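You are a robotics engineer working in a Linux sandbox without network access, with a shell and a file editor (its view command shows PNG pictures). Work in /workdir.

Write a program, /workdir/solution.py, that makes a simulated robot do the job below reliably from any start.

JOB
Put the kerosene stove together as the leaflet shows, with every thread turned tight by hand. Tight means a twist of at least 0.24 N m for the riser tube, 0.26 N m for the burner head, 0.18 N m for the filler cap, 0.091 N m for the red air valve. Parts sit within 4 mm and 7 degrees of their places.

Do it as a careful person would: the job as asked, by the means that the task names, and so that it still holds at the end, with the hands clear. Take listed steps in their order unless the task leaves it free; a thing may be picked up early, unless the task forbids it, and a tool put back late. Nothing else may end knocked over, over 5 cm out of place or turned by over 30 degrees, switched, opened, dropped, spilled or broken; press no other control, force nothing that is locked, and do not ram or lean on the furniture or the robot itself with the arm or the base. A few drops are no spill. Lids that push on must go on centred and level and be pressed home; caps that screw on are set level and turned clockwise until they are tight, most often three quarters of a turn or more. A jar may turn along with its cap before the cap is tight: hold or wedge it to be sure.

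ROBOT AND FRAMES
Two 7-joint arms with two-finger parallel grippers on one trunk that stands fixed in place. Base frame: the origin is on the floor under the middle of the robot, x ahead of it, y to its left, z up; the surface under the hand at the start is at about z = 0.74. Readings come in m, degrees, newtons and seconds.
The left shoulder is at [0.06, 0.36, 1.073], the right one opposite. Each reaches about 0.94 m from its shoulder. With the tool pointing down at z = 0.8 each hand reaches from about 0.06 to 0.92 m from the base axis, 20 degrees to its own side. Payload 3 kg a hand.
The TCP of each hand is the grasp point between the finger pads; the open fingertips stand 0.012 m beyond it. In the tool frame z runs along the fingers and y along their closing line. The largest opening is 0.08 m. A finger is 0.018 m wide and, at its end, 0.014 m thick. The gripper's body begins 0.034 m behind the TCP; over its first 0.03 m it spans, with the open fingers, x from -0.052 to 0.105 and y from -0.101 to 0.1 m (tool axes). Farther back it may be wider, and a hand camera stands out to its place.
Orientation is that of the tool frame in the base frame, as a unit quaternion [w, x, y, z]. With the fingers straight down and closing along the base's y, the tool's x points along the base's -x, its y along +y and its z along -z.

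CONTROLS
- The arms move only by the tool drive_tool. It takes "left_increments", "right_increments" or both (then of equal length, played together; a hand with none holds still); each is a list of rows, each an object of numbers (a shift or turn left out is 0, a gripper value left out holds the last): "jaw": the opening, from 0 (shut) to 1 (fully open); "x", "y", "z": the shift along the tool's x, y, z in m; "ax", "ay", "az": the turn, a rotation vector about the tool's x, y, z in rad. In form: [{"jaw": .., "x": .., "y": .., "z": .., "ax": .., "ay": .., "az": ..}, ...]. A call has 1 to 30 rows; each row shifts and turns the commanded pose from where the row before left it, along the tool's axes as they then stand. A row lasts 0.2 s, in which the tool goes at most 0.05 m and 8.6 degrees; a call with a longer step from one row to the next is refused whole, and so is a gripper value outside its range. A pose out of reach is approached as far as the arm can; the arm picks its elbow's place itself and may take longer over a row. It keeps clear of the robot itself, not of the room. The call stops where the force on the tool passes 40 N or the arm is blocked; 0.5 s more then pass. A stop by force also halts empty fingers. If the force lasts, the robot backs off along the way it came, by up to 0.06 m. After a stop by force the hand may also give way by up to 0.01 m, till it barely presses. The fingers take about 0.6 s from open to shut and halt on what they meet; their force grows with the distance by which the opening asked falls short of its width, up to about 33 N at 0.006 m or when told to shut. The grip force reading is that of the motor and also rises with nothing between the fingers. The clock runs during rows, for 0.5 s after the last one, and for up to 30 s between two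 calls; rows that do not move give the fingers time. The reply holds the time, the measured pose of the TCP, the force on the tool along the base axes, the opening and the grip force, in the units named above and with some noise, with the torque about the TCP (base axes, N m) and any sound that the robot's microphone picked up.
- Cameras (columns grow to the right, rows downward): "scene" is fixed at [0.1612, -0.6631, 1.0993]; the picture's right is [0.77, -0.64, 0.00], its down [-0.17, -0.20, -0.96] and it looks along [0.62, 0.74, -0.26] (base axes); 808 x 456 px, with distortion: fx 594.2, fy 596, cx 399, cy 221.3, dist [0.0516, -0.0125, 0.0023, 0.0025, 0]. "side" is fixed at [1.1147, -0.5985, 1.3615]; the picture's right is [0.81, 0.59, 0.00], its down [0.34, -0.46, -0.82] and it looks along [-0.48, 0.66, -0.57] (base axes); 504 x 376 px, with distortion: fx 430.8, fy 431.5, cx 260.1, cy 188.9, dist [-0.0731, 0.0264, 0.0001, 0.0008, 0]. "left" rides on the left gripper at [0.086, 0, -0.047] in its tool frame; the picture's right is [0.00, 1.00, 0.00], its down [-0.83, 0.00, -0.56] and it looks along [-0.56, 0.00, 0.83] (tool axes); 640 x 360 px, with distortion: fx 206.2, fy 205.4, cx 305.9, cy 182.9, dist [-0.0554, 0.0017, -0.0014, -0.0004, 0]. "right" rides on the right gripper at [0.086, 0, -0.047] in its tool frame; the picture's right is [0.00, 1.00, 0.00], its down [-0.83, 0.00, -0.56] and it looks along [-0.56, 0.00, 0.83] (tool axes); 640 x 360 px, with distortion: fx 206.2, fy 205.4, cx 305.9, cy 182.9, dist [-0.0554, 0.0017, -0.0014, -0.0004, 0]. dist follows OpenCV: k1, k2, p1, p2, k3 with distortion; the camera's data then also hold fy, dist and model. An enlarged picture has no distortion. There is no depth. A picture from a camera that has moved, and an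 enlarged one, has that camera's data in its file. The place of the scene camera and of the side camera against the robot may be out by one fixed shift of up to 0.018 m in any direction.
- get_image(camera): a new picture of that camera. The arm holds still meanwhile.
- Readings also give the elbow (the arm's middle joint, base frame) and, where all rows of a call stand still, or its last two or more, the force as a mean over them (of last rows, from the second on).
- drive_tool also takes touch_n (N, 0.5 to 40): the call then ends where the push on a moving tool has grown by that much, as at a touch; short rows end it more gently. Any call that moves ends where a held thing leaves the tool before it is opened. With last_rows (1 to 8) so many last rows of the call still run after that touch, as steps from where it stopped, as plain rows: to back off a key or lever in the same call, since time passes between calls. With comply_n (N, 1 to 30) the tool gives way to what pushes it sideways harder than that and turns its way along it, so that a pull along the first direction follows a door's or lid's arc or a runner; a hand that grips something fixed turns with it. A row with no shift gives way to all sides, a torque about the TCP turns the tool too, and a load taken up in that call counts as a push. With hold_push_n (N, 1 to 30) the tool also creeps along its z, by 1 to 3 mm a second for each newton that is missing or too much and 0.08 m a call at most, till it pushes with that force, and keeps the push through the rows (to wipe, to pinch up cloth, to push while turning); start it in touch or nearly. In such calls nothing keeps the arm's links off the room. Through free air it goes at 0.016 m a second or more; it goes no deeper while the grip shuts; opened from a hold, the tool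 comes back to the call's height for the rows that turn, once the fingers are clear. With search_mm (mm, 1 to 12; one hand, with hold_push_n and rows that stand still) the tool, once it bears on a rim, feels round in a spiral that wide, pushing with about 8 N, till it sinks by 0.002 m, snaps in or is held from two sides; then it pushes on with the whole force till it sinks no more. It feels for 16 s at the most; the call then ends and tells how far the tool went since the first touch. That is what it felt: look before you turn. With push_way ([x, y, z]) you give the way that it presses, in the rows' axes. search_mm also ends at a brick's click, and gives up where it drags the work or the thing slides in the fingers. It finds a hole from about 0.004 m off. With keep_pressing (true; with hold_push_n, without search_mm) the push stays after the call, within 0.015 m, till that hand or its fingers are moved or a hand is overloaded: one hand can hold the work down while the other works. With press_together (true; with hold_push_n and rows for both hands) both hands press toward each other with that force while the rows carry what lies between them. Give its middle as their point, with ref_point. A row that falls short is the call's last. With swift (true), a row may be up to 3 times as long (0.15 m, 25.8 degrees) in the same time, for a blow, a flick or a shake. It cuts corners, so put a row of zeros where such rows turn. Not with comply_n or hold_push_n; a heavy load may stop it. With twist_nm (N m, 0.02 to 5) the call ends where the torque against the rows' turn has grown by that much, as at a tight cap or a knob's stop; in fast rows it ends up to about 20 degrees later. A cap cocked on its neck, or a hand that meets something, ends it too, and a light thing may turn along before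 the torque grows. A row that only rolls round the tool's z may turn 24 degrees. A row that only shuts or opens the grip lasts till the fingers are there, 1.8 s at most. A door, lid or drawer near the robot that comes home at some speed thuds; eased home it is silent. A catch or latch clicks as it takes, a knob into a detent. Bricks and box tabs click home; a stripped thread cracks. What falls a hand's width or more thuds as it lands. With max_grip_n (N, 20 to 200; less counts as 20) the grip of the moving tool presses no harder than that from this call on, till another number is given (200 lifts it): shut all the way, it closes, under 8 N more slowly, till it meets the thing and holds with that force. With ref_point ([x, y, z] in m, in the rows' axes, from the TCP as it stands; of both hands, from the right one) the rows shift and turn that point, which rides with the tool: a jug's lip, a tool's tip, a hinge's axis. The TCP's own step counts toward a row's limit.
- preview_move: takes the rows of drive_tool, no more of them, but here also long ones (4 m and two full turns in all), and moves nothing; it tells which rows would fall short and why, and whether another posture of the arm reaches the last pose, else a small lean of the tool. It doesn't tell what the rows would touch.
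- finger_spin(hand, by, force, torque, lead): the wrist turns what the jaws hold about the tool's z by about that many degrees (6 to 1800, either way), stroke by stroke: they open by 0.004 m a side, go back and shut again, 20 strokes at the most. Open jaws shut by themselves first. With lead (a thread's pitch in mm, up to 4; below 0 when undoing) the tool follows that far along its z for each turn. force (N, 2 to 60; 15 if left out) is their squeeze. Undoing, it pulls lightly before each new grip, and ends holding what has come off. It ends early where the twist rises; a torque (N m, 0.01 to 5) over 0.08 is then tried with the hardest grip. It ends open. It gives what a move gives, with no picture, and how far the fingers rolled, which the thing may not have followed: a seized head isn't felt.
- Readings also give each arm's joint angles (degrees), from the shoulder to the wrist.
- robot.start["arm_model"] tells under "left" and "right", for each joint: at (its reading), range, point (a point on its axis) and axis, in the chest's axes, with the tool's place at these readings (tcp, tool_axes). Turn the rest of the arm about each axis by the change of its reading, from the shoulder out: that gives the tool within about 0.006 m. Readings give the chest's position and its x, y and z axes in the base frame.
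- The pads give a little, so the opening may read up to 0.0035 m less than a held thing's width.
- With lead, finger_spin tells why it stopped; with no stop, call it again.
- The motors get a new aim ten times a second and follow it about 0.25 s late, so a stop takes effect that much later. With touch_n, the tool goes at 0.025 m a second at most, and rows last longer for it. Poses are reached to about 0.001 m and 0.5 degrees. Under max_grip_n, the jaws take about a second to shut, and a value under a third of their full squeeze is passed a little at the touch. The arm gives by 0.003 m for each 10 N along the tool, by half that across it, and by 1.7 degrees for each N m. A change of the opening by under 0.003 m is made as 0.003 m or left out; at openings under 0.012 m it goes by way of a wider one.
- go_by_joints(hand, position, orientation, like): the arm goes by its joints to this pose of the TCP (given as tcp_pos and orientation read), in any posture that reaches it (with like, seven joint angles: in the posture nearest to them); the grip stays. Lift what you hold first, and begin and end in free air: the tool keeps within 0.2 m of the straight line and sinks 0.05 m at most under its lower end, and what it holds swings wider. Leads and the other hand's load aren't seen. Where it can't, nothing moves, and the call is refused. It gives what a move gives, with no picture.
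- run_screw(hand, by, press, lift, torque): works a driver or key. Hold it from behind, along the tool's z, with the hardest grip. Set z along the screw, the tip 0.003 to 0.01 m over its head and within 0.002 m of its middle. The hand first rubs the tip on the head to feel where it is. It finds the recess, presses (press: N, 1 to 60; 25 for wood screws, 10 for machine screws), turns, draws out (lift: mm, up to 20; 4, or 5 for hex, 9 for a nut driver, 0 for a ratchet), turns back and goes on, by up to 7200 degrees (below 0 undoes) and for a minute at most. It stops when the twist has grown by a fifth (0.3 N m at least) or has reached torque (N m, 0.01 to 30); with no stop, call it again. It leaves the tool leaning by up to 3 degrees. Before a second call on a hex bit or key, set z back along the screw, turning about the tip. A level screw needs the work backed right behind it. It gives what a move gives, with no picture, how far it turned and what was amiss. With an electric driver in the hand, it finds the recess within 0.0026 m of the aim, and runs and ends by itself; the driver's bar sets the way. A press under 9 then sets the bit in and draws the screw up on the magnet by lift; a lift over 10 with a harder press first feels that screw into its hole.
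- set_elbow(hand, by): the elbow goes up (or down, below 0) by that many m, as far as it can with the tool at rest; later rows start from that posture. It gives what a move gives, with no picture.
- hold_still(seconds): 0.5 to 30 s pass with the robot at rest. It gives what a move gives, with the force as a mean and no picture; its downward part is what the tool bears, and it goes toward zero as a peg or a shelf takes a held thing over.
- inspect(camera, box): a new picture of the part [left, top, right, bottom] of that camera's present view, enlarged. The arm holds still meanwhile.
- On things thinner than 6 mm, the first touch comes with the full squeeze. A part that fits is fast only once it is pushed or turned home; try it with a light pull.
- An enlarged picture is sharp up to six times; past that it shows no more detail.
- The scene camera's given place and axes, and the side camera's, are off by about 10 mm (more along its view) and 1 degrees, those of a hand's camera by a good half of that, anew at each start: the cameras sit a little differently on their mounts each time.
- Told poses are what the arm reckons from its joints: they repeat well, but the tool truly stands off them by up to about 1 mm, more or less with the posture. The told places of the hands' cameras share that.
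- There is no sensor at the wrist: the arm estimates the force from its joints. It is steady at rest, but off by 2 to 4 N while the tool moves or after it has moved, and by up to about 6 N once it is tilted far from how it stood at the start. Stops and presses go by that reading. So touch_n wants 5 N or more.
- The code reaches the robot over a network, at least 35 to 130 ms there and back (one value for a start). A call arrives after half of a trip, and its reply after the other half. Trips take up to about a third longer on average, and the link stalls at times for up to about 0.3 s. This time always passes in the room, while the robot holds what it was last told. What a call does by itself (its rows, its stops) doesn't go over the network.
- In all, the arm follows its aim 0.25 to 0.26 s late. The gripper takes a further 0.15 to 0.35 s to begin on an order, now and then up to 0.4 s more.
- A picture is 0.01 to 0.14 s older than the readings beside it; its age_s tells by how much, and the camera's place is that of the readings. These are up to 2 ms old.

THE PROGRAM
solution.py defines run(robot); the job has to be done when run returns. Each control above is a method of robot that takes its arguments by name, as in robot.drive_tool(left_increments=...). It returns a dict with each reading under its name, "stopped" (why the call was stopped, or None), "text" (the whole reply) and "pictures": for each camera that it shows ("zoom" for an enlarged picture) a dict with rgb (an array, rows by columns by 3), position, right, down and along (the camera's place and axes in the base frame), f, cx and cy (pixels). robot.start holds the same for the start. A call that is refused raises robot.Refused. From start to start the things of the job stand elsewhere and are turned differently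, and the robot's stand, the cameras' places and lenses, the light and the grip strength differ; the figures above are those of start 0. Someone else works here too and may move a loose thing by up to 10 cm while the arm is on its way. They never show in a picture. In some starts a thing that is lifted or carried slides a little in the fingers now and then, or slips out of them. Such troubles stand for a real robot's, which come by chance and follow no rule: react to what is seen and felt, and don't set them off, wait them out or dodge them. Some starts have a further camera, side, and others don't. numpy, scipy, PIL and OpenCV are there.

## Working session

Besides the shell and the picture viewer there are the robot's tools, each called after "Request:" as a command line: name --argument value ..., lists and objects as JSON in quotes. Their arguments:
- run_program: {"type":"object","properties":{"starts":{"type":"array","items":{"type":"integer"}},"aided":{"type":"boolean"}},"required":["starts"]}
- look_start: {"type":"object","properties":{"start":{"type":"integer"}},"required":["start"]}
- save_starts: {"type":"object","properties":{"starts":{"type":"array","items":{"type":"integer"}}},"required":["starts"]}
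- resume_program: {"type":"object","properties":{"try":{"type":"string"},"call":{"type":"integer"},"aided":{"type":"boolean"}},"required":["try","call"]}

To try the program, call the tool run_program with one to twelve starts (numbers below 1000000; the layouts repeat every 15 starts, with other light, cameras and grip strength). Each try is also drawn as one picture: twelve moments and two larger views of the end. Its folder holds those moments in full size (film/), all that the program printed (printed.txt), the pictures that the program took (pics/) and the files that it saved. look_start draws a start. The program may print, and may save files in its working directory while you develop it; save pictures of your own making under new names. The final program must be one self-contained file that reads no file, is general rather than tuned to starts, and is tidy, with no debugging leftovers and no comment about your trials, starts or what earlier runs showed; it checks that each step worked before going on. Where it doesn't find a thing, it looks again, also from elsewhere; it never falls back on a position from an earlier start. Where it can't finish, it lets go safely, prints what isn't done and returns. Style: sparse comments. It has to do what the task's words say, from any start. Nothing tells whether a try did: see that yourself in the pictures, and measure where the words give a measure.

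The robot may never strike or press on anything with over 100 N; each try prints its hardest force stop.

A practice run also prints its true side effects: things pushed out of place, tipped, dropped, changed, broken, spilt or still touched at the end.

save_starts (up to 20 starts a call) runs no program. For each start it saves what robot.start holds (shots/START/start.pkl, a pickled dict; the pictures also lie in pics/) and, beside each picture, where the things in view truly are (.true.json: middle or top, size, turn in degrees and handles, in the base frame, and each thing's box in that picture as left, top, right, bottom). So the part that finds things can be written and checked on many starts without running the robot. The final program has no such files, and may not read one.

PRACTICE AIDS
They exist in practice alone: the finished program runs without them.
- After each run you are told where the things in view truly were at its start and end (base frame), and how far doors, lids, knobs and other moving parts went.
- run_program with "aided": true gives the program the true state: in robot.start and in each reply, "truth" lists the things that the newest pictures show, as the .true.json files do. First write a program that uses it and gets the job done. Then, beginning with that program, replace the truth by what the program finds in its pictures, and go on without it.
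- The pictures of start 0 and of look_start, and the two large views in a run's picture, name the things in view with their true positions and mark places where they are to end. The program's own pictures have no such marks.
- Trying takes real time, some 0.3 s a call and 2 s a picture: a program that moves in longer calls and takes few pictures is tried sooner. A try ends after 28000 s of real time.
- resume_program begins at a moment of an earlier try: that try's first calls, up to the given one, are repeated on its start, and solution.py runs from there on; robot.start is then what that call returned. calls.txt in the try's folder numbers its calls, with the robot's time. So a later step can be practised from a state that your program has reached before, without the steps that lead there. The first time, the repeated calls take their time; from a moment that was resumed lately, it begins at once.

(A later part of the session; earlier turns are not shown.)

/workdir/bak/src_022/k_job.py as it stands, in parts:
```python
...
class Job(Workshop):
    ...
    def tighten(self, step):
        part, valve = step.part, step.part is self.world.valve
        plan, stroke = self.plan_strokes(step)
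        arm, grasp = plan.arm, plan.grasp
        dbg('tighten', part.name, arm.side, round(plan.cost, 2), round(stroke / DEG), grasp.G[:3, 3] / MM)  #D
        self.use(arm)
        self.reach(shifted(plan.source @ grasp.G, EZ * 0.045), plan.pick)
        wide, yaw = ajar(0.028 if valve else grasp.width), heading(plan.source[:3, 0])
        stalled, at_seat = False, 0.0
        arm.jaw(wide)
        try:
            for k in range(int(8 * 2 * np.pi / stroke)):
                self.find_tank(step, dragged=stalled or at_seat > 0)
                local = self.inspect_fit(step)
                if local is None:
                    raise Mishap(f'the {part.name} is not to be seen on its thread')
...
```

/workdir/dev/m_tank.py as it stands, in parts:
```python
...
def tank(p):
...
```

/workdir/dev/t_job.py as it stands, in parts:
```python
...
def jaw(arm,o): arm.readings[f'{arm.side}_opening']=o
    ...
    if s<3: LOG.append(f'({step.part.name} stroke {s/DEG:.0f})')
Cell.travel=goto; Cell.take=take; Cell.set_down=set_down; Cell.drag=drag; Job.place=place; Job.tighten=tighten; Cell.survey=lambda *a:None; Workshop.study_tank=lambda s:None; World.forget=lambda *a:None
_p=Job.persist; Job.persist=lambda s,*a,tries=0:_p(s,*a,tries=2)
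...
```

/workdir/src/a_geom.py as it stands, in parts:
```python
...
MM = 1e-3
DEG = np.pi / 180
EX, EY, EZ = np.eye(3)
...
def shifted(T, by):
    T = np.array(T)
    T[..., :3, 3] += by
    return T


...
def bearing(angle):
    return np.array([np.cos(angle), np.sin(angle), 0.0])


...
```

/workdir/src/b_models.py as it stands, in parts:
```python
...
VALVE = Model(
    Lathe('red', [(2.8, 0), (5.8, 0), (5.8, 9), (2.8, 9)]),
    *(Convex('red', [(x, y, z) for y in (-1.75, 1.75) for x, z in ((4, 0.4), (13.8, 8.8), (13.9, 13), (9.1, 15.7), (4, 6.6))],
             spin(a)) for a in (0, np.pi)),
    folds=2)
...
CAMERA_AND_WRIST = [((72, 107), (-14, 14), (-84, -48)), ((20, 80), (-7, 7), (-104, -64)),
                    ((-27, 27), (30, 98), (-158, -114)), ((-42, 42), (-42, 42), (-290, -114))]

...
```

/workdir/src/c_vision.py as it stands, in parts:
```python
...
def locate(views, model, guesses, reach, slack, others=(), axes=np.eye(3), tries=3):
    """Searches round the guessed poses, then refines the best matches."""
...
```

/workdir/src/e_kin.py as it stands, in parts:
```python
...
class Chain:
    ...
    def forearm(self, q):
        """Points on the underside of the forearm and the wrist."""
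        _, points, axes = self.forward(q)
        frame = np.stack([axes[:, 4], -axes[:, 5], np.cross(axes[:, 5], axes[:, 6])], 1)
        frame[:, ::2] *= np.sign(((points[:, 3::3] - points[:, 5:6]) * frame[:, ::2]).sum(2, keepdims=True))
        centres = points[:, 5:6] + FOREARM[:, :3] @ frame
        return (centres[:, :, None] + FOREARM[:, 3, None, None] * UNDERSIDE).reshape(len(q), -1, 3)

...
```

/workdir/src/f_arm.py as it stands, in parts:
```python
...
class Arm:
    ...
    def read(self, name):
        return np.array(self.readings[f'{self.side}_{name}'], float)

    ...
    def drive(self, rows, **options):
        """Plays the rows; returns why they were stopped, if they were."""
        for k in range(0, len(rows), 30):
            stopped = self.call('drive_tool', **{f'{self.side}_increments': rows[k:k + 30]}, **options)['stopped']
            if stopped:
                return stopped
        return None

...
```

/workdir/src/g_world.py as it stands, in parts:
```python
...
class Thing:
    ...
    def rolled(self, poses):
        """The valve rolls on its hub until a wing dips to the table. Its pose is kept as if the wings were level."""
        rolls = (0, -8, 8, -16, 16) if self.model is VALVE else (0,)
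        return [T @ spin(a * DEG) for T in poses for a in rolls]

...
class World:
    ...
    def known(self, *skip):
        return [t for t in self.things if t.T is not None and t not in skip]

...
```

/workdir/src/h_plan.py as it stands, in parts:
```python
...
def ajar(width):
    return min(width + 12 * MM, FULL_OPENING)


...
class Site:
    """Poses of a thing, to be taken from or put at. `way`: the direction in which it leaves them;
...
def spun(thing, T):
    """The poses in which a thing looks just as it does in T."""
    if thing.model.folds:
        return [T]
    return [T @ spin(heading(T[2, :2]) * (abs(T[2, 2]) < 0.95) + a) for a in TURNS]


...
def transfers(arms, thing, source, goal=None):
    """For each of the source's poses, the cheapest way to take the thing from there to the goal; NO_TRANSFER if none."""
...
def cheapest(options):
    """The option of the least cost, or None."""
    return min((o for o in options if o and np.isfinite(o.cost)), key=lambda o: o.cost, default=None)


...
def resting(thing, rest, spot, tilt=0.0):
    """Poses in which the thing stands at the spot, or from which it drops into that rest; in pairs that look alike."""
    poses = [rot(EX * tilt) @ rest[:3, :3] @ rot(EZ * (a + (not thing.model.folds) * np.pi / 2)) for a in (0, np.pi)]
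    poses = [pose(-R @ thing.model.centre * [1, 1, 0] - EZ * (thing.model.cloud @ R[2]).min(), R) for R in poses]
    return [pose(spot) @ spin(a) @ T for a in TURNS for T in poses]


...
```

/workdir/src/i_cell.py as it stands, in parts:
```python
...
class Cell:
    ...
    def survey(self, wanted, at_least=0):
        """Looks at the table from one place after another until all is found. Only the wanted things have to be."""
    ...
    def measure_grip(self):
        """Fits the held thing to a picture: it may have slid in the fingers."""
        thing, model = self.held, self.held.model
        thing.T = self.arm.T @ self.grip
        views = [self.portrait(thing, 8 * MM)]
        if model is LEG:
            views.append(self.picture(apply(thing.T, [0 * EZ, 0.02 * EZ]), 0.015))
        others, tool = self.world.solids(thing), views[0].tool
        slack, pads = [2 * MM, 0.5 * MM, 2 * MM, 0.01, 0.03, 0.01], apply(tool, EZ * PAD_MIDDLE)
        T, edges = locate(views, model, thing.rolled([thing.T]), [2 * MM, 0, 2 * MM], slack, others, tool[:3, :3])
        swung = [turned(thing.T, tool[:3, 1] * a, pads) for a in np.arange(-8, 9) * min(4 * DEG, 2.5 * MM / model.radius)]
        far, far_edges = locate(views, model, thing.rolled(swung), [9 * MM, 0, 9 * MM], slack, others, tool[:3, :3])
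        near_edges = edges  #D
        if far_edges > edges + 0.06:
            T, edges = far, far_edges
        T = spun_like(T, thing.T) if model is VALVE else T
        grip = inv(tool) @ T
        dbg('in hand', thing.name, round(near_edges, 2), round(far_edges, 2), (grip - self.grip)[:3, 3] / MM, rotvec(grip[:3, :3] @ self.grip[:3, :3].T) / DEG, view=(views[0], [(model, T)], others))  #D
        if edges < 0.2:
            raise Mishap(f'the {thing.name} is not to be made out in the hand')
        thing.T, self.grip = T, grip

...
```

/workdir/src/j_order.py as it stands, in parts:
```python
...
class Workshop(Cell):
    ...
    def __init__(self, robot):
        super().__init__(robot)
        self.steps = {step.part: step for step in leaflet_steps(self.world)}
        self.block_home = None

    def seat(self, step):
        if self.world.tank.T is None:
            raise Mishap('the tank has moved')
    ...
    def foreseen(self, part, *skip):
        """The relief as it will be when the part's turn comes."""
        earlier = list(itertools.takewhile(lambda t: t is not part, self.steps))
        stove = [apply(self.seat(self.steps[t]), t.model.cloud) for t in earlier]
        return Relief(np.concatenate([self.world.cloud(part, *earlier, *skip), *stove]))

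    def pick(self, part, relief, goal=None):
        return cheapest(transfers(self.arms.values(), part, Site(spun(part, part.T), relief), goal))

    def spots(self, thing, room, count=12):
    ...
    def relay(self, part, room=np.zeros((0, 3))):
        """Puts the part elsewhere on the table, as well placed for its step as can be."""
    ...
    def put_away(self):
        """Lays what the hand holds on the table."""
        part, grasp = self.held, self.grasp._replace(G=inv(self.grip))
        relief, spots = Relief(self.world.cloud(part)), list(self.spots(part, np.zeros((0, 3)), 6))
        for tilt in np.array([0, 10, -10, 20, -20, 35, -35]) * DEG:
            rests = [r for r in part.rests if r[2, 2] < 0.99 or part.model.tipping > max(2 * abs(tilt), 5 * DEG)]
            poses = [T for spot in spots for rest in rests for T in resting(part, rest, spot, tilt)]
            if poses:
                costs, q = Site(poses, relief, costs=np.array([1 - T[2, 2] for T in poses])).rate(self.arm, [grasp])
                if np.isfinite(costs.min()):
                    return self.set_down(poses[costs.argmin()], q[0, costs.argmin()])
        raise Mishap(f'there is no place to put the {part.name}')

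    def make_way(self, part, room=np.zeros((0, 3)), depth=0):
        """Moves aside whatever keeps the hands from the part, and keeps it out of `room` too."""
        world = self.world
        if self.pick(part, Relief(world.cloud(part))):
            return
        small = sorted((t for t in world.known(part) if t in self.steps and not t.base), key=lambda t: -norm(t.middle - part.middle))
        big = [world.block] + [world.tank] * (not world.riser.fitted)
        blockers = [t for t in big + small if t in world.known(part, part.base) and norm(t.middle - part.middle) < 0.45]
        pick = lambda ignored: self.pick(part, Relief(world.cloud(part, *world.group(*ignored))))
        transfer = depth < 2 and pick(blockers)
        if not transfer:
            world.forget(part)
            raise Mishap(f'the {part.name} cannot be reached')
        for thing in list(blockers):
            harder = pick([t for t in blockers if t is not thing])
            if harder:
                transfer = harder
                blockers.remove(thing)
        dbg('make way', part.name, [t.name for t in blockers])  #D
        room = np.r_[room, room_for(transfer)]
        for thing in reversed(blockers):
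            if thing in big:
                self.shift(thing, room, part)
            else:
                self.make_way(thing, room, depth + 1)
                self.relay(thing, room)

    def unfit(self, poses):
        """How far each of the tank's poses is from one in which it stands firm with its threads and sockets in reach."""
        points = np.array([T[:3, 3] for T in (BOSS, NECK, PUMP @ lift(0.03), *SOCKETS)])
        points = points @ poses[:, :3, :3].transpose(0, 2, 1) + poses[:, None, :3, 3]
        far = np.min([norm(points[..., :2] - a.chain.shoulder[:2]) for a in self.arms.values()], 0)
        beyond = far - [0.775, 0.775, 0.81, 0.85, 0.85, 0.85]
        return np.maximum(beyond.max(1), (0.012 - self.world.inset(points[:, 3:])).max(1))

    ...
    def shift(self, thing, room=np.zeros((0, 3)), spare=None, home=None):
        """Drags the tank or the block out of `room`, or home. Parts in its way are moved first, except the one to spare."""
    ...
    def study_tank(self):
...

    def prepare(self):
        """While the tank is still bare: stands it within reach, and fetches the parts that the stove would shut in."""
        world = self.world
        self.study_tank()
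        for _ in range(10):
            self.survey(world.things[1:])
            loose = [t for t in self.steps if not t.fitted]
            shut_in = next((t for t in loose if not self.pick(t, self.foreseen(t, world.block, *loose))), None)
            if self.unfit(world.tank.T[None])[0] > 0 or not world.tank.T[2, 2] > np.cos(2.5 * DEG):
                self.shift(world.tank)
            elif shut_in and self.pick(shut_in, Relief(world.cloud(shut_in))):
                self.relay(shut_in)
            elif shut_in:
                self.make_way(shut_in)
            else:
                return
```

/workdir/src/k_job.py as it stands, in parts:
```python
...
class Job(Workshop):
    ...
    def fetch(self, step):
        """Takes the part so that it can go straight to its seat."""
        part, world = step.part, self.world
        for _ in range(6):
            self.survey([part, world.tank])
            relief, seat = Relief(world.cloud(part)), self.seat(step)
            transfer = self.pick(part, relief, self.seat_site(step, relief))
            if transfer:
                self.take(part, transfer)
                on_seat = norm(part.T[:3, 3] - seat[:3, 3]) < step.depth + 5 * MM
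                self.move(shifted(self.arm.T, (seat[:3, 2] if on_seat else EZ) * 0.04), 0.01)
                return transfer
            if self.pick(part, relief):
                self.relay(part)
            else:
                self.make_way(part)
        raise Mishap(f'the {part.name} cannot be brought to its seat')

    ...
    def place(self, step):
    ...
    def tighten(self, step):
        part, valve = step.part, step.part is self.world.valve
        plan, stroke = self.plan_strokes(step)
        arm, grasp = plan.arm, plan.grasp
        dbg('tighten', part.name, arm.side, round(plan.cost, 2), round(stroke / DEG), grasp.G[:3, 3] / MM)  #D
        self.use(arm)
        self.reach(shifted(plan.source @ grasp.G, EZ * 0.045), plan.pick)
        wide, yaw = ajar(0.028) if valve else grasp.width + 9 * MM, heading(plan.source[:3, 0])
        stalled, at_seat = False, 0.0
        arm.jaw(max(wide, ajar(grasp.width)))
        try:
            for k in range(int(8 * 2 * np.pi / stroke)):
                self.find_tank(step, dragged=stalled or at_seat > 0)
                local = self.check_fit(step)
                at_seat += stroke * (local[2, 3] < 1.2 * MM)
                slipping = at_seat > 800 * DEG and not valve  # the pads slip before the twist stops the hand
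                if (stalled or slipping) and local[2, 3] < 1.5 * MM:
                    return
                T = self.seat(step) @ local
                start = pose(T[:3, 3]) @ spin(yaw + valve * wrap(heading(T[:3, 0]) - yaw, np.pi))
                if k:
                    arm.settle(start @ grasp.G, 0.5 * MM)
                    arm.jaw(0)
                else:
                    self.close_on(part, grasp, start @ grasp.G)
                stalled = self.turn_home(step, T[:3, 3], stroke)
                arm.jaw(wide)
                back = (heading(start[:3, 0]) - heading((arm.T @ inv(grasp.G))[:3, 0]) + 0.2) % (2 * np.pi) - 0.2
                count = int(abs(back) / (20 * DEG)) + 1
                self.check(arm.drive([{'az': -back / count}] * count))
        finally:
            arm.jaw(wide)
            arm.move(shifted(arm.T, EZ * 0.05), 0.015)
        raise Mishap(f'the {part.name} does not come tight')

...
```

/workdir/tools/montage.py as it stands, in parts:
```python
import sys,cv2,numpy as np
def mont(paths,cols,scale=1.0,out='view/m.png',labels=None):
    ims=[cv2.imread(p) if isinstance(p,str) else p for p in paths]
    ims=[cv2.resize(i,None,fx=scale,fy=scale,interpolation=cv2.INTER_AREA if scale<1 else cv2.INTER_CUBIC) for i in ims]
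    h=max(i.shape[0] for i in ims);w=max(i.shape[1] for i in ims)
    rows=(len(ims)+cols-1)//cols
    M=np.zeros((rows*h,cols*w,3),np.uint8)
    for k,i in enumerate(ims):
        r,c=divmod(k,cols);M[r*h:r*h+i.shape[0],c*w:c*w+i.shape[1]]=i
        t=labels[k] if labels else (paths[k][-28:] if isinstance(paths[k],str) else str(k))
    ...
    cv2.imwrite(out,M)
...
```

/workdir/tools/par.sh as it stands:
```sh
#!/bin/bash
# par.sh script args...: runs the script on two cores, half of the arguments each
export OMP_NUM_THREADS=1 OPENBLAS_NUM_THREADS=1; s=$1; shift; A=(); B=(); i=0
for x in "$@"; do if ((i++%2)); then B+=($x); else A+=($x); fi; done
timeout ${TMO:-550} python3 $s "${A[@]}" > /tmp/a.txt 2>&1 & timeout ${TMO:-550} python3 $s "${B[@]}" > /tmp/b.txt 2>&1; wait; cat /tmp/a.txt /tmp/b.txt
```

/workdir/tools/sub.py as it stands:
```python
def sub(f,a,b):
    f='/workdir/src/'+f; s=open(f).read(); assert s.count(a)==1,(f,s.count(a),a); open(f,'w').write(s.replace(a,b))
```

Request:
run_program --starts '[51]' --aided true

```text
start 51: the program ran to its end; ended at 18 s after 12 calls; force stops 0; side effects: none; picture: runs/027_start51/film.png
truly, at the start (base frame, m): stove tank middle [0.618, 0.041, 0.796], turned 164.0 degrees; fuel strainer middle [0.599, 0.281, 0.751], turned 13.0 degrees; pump plunger middle [0.951, -0.335, 0.772], turned -61.0 degrees; copper spirit cup middle [0.607, -0.371, 0.746], turned 113.0 degrees; inner flame cap middle [0.837, 0.069, 0.747], turned -144.0 degrees; outer flame cap middle [0.706, -0.185, 0.753], turned 36.0 degrees; wind guard middle [0.603, -0.227, 0.757], turned 114.0 degrees; stove leg middle [0.792, -0.077, 0.828], turned -68.0 degrees; stove leg middle [0.809, -0.119, 0.828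], turned -68.0 degrees; stove leg middle [0.826, -0.161, 0.828], turned -68.0 degrees; pan ring middle [0.75, 0.283, 0.747], turned 86.0 degrees; filler cap middle [0.832, 0.133, 0.756], turned 59.0 degrees; red air valve middle [0.618, 0.42, 0.746], turned 97.0 degrees; riser tube middle [0.701, -0.272, 0.753], turned -52.0 degrees; burner head middle [0.841, -0.358, 0.77], turned 75.0 degrees
truly, at the end (base frame, m): stove tank middle [0.618, 0.041, 0.796], turned 164.0 degrees; fuel strainer middle [0.599, 0.281, 0.751], turned 13.0 degrees; pump plunger middle [0.951, -0.335, 0.772], turned -61.0 degrees; copper spirit cup middle [0.607, -0.371, 0.746], turned 113.0 degrees; inner flame cap middle [0.837, 0.069, 0.747], turned -144.0 degrees; outer flame cap middle [0.706, -0.185, 0.753], turned 36.0 degrees; wind guard middle [0.603, -0.227, 0.757], turned 114.0 degrees; stove leg middle [0.792, -0.077, 0.828], turned -68.0 degrees; stove leg middle [0.809, -0.119, 0.828], turned -68.0 degrees; stove leg middle [0.826, -0.161, 0.828], turned -68.0 degrees; pan ring middle [0.75, 0.283, 0.747], turned 86.0 degrees; filler cap middle [0.832, 0.133, 0.756], turned 59.0 degrees; red air valve middle [0.618, 0.42, 0.746], turned 97.0 degrees; riser tube middle [0.701, -0.272, 0.753], turned -52.0 degrees; burner head middle [0.841, -0.358, 0.77], turned 75.0 degrees; parts block middle [0.829, -0.17, 0.753], turned -68.0 degrees
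[18.7 55.3  1.3 53.8 -1.2 70.9 19.8]
```

```bash
cd /workdir; python3 tools/montage.py view/m.png 2 0.55 runs/027_start51/scene_own.png runs/027_start51/side_own.png
```

```text
(no output)
```

View /workdir/view/m.png

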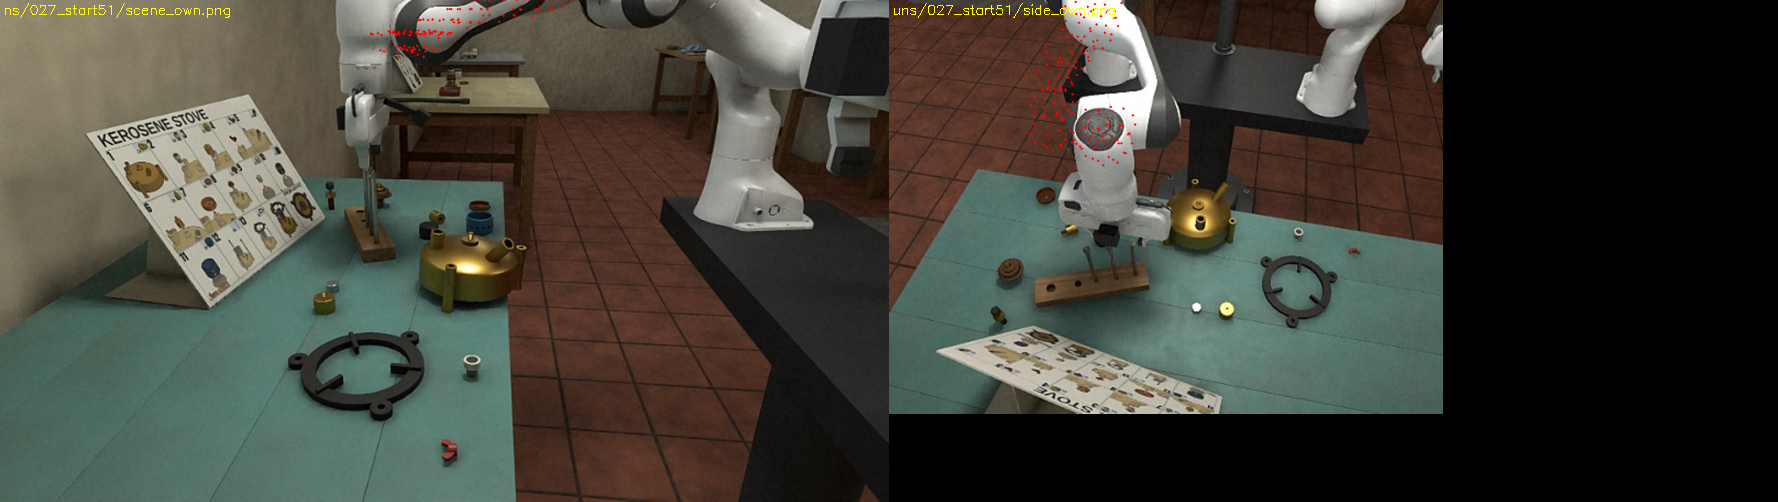

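```bash
cd /workdir; cat > /tmp/e.py <<'E'
exec(open('tools/sub.py').read())
sub('e_kin.py','''        frame = np.stack([axes[:, 4], -axes[:, 5], np.cross''','''        inward = -np.sign(self.shoulder[1])  # the arms are mirror images
        frame = np.stack([axes[:, 4], inward * axes[:, 5], np.cross''')
sub('b_models.py','((-27, 27), (30, 98), (-158, -114))','((-27, 27), (-98, 98), (-158, -114))')
sub('k_job.py','''        wide, yaw = ajar(0.028) if valve else grasp.width + 9 * MM, heading''','''        wide, yaw = ajar(0.028 if valve else grasp.width), heading''')
sub('k_job.py','''        arm.jaw(max(wide, ajar(grasp.width)))
''','''        arm.jaw(wide)
''')
sub('k_job.py','''arm.drive([{'az': -back / count}] * count)''','''arm.drive([{'z': -4 * MM}] + [{'az': -back / count}] * count)''')
sub('i_cell.py','''        T, edges = locate(views, model, thing.rolled([thing.T]), [2 * MM, 0, 2 * MM], slack, others, tool[:3, :3])
''','''        if model is VALVE:  # too small to tell its distance by its size
            T, edges = locate(views, model, thing.rolled([thing.T]), [3 * MM, 0, 0], [*slack[:2], 0.06 * MM, *slack[3:]], others, tool[:3, :3])
        else:
            T, edges = locate(views, model, [thing.T], [2 * MM, 0, 2 * MM], slack, others, tool[:3, :3])
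''')
sub('j_order.py','''        for tilt in np.array([0, 10, -10, 20, -20, 35, -35]) * DEG:
            rests = [r for r in part.rests if r[2, 2] < 0.99 or part.model.tipping > max(2 * abs(tilt), 5 * DEG)]
            poses = [T for spot in spots for rest in rests for T in resting(part, rest, spot, tilt)]
''','''        for drop, tilt in itertools.product(np.array([0, 5, 15, 30]) * MM, np.array([0, 10, -10, 20, -20, 35, -35]) * DEG):
            rests = [r for r in part.rests if r[2, 2] < 0.99 or part.model.tipping > max(2 * abs(tilt), 5 * DEG)]
            poses = [T for spot in spots for rest in rests for T in resting(part, rest, spot + EZ * drop, tilt)]
''')
sub('j_order.py','''    def pick(self, part, relief, goal=None):
        return cheapest(transfers(self.arms.values(), part, Site(spun(part, part.T), relief), goal))
''','''    def pick(self, part, relief, goal=None, aside=np.zeros(3)):
        return cheapest(transfers(self.arms.values(), part, Site(spun(part, shifted(part.T, aside)), relief), goal))

    def shut_in(self, part, *ignored):
        """Whether the stove will keep the hands from the part, should either stand a little off its measured place."""
        relief = self.foreseen(part, *ignored)
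        return not all(self.pick(part, relief, aside=bearing(a * DEG) * 0.012) for a in ((0, 120, 240) if not part.base else (0,)))
''')
sub('j_order.py','''            shut_in = next((t for t in loose if not self.pick(t, self.foreseen(t, world.block, *loose))), None)''',
'''            shut_in = next((t for t in loose if t not in fetched and self.shut_in(t, world.block, *loose)), None)''')
sub('j_order.py','''                self.relay(shut_in)
''','''                self.relay(shut_in)
                fetched.add(shut_in)
''')
sub('j_order.py','''        world = self.world
        self.study_tank()
        for _ in range(10):''','''        world, fetched = self.world, set()
        self.study_tank()
        for _ in range(14):''')
E
python3 /tmp/e.py; TMO=570 tools/par.sh dev/t_job.py $(seq 0 14) | cut -c1-480
```

```text
Traceback (most recent call last):
  File "/workdir/src/f_arm.py", line 37, in call
    reply = getattr(self.robot, control)(**arguments)
            ~~~~~~~^^^^^^^^^^^^^^^^^^^^^
AttributeError: 'FakeRobot' object has no attribute 'drive_tool'

During handling of the above exception, another exception occurred:

Traceback (most recent call last):
  File "/workdir/dev/t_job.py", line 42, in <module>
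    job.work()
    ~~~~~~~~^^
  File "/workdir/src/k_job.py", line 254, in work
    if not self.persist(self.carry_out, step):
           ~~~~~~~~~~~~^^^^^^^^^^^^^^^^^^^^^^
  File "/workdir/dev/t_job.py", line 37, in <lambda>
    _p=Job.persist; Job.persist=lambda s,*a,tries=0:_p(s,*a,tries=2)
                                                    ~~^^^^^^^^^^^^^^
  File "/workdir/src/k_job.py", line 221, in persist
    task(*arguments)
    ~~~~^^^^^^^^^^^^
  File "/workdir/src/k_job.py", line 237, in carry_out
    self.check_fit(step)
    ~~~~~~~~~~~~~~^^^^^^
  File "/workdir/src/k_job.py", line 103, in check_fit
    local = self.inspect_fit(step)
  File "/workdir/src/k_job.py", line 90, in inspect_fit
    view, others = self.portrait(part, 8 * MM), self.world.solids(part)
                   ~~~~~~~~~~~~~^^^^^^^^^^^^^^
  File "/workdir/src/i_cell.py", line 84, in portrait
    return self.picture(apply(thing.T, thing.model.corners), margin)
           ~~~~~~~~~~~~^^^^^^^^^^^^^^^^^^^^^^^^^^^^^^^^^^^^^^^^^^^^^
  File "/workdir/src/i_cell.py", line 76, in picture
    self.arm.rest()
    ~~~~~~~~~~~~~^^
  File "/workdir/src/f_arm.py", line 72, in rest
    self.drive(pause(3))
    ~~~~~~~~~~^^^^^^^^^^
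  File "/workdir/src/f_arm.py", line 62, in drive
    stopped = self.call('drive_tool', **{f'{self.side}_increments': rows[k:k + 30]}, **options)['stopped']
              ~~~~~~~~~^^^^^^^^^^^^^^^^^^^^^^^^^^^^^^^^^^^^^^^^^^^^^^^^^^^^^^^^^^^^^^^^^^^^^^^^
  File "/workdir/src/f_arm.py", line 38, in call
    except self.robot.Refused as refusal:
           ^^^^^^^^^^^^^^^^^^
AttributeError: 'FakeRobot' object has no attribute 'Refused'
Traceback (most recent call last):
  File "/workdir/src/f_arm.py", line 37, in call
    reply = getattr(self.robot, control)(**arguments)
            ~~~~~~~^^^^^^^^^^^^^^^^^^^^^
AttributeError: 'FakeRobot' object has no attribute 'drive_tool'

During handling of the above exception, another exception occurred:

Traceback (most recent call last):
  File "/workdir/dev/t_job.py", line 42, in <module>
    job.work()
    ~~~~~~~~^^
  File "/workdir/src/k_job.py", line 254, in work
    if not self.persist(self.carry_out, step):
           ~~~~~~~~~~~~^^^^^^^^^^^^^^^^^^^^^^
  File "/workdir/dev/t_job.py", line 37, in <lambda>
    _p=Job.persist; Job.persist=lambda s,*a,tries=0:_p(s,*a,tries=2)
                                                    ~~^^^^^^^^^^^^^^
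  File "/workdir/src/k_job.py", line 221, in persist
    task(*arguments)
    ~~~~^^^^^^^^^^^^
  File "/workdir/src/k_job.py", line 237, in carry_out
    self.check_fit(step)
    ~~~~~~~~~~~~~~^^^^^^
  File "/workdir/src/k_job.py", line 103, in check_fit
    local = self.inspect_fit(step)
  File "/workdir/src/k_job.py", line 90, in inspect_fit
    view, others = self.portrait(part, 8 * MM), self.world.solids(part)
                   ~~~~~~~~~~~~~^^^^^^^^^^^^^^
  File "/workdir/src/i_cell.py", line 84, in portrait
    return self.picture(apply(thing.T, thing.model.corners), margin)
           ~~~~~~~~~~~~^^^^^^^^^^^^^^^^^^^^^^^^^^^^^^^^^^^^^^^^^^^^^
  File "/workdir/src/i_cell.py", line 76, in picture
    self.arm.rest()
    ~~~~~~~~~~~~~^^
  File "/workdir/src/f_arm.py", line 72, in rest
    self.drive(pause(3))
    ~~~~~~~~~~^^^^^^^^^^
  File "/workdir/src/f_arm.py", line 62, in drive
    stopped = self.call('drive_tool', **{f'{self.side}_increments': rows[k:k + 30]}, **options)['stopped']
              ~~~~~~~~~^^^^^^^^^^^^^^^^^^^^^^^^^^^^^^^^^^^^^^^^^^^^^^^^^^^^^^^^^^^^^^^^^^^^^^^^
  File "/workdir/src/f_arm.py", line 38, in call
    except self.robot.Refused as refusal:
           ^^^^^^^^^^^^^^^^^^
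AttributeError: 'FakeRobot' object has no attribute 'Refused'
```

```bash
cd /workdir; cat > /tmp/e.py <<'E'
exec(open('tools/sub.py').read())
sub('j_order.py','''        return not all(self.pick(part, relief, aside=bearing(a * DEG) * 0.012) for a in ((0, 120, 240) if not part.base else (0,)))
''','''        asides = [np.zeros(3)] if part.base else [bearing(a * DEG) * 0.012 for a in (0, 120, 240)]
        return not all(self.pick(part, relief, aside=aside) for aside in asides)
''')
s=open('src/j_order.py').read()
i=s.index('    def prepare(self):')
s=s[:i]+'''    def prepare(self):
        """While the tank is still bare: stands it within reach, and fetches the parts that the stove would shut in."""
        world = self.world
        self.study_tank()
        for _ in range(14):
            self.survey([world.tank])
            loose = [t for t in world.known() if t in self.steps]
            part = next((t for t in loose if self.fetched[t] < 3 and self.shut_in(t, world.block, *loose)), None)
            if self.unfit(world.tank.T[None])[0] > 0 or not world.tank.T[2, 2] > np.cos(2.5 * DEG):
                self.shift(world.tank)
            elif part:
                self.fetched[part] += 1
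                self.make_way(part, np.zeros((0, 3)))
                self.relay(part)
            else:
                return
'''
s=s.replace('self.make_way(part, np.zeros((0, 3)))','self.make_way(part)')
s=s.replace("        self.block_home = None\n\n","        self.block_home = None\n        self.fetched = collections.Counter()  # how often each part was to be fetched from behind the tank\n\n",1)
open('src/j_order.py','w').write(s)
E
python3 /tmp/e.py; sed -i 's/Workshop.study_tank=lambda s:None;/Workshop.study_tank=lambda s:None; Job.check_fit=lambda *a:None;/' dev/t_job.py; TMO=570 tools/par.sh dev/t_job.py $(seq 0 14) 2>&1 | cut -c1-480 | tail -20
```

```text
0 OK 37 relay riser tube r8.6 to [ 0.65 -0.53] tilt 90; (air valve 2.0/-90); make way plunger [block]; shift block [822, -273] [807, -378] 0 []; (riser tube 2.0/-70); shift block [807, -378] [822, -273] 0 []
2 OK 25 relay air valve l4.3 to [0.77 0.28] tilt 90; (air valve 1.8/-90); relay riser tube l3.7 to [0.63 0.26] tilt 10
4 OK 41 make way burner head [tank]; shift tank [670, 106] [670, 121] -15 []; relay burner head l3.3 to [0.78 0.32] tilt 0; relay air valve l5.4 to [0.7  0.46] tilt 90; (air valve 1.8/-90); relay riser tube l3.1 to [ 0.68 -0.16] tilt 10
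6 OK 24 shift tank [617, 32] [662, 2] 0 []; (air valve 2.1/-80); (riser tube 1.8/60); (inner flame cap 1.6/-40)
8 OK 27 shift tank [800, 68] [710, 83] -35 []; relay inner flame cap l3.0 to [0.66 0.32] tilt 0; (air valve 2.1/-80); relay riser tube l3.9 to [0.65 0.59] tilt 90; (burner head 2.6/40)
10 OK 24 (air valve 2.1/-90); relay plunger r1.5 to [ 0.64 -0.1 ] tilt 0; relay riser tube l3.8 to [ 0.65 -0.11] tilt 90; make way inner flame cap [block]; shift block [820, -195] [760, -300] 0 []; (inner flame cap 1.5/-30); shift block [760, -300] [820, -195] 0 []
12 OK 59 make way burner head [block]; shift block [819, -393] [849, -243] -35 []; relay burner head r2.8 to [0.72 0.08] tilt 0; make way inner flame cap [tank, plunger]; relay plunger r1.1 to [ 0.72 -0.48] tilt 0; shift tank [654, -160] [654, -235] -35 [riser tube]; relay riser tube r2.9 to [ 0.6 -0.6] tilt 0; relay inner flame cap r2.2 to [ 0.62 -0.08] tilt 0; relay air valve l4.3 to [ 0.62 -0.  ] tilt 90; (air valve 1.8/-90); MISHAP the block cannot be moved aside; MISHAP 
14 OK 16 (air valve 2.7/-80); relay riser tube r3.4 to [ 0.72 -0.35] tilt 90; (burner head 1.7/-40)
1 OK 67 relay filler cap l2.1 to [0.63 0.2 ] tilt 0; make way spirit cup [tank]; shift tank [674, -19] [659, 101] 0 [strainer, filler cap]; relay strainer l1.2 to [0.63 0.28] tilt 0; relay filler cap l0.7 to [0.68 0.42] tilt 0; relay spirit cup r1.8 to [ 0.63 -0.14] tilt 0; make way air valve [tank]; shift tank [659, 101] [629, 11] -15 []; relay air valve l3.7 to [0.76 0.17] tilt 90; (air valve 1.8/-90); (riser tube 2.0/40); make way burner head [block]; shift block [810, -31
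3 OK 30 shift tank [814, 177] [784, 177] -35 []; (air valve 3.3/90); (plunger 1.8/-30); relay riser tube r3.2 to [ 0.62 -0.2 ] tilt 90; make way burner head [block]; shift block [820, -195] [700, -300] 15 []; (burner head 1.8/-40); (inner flame cap 1.8/-40); shift block [700, -300] [820, -195] -15 []
5 OK 31 relay filler cap l2.2 to [0.76 0.18] tilt 0; relay outer flame cap r2.2 to [0.63 0.18] tilt 0; (air valve 2.2/-90); (riser tube 2.2/-60)
7 OK 32 make way riser tube [tank]; shift tank [750, 183] [780, 153] 35 []; relay riser tube r3.1 to [ 0.63 -0.09] tilt 10; make way burner head [block]; shift block [820, -95] [820, -20] -35 []; relay burner head r3.6 to [ 0.78 -0.33] tilt 0; (air valve 1.9/-90); (spirit cup 1.5/-30); shift block [820, -20] [820, -95] 35 []
9 OK 22 relay burner head l3.6 to [ 0.64 -0.1 ] tilt 0; relay air valve l5.3 to [0.69 0.38] tilt 90; (air valve 1.8/-90); (plunger 1.6/-50); (riser tube 1.8/-70)
11 OK 16 (air valve 2.0/-90); (riser tube 2.0/40); make way inner flame cap [block]; shift block [830, -359] [815, -404] 35 []; make way outer flame cap [block]; shift block [815, -404] [785, -434] 15 []; shift block [785, -434] [830, -359] -50 []
13 OK 21 shift tank [729, 22] [729, 7] -15 []; relay plunger r2.6 to [ 0.66 -0.42] tilt 0; (air valve 1.9/-80); (riser tube 1.9/-70); (inner flame cap 1.7/-30); make way outer flame cap [block]; shift block [820, -295] [790, -445] 0 []; shift block [790, -445] [820, -295] 0 []
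```

```bash
cd /workdir && ls && wc -l src/*.py && cat tools/final.sh tools/build.sh
```

```text
bak
dev
pics
runs
shots
solution.py
src
start0
tools
view
   284 src/a_geom.py
    97 src/b_models.py
   272 src/c_vision.py
    99 src/e_kin.py
   134 src/f_arm.py
   230 src/g_world.py
   234 src/h_plan.py
   285 src/i_cell.py
   230 src/j_order.py
   265 src/k_job.py
  2130 total
#!/bin/bash
cd /workdir; cat src/*.py | grep -v '#D$' > solution.py; python3 -m py_compile solution.py && rm -rf __pycache__ && wc -l solution.py; grep -n "dbg\|probe" solution.py
#!/bin/bash
# build.sh [dev files...]
cd /workdir; cat src/*.py "$@" > solution.py; python3 -m py_compile solution.py && rm -rf __pycache__ && wc -l solution.py
```

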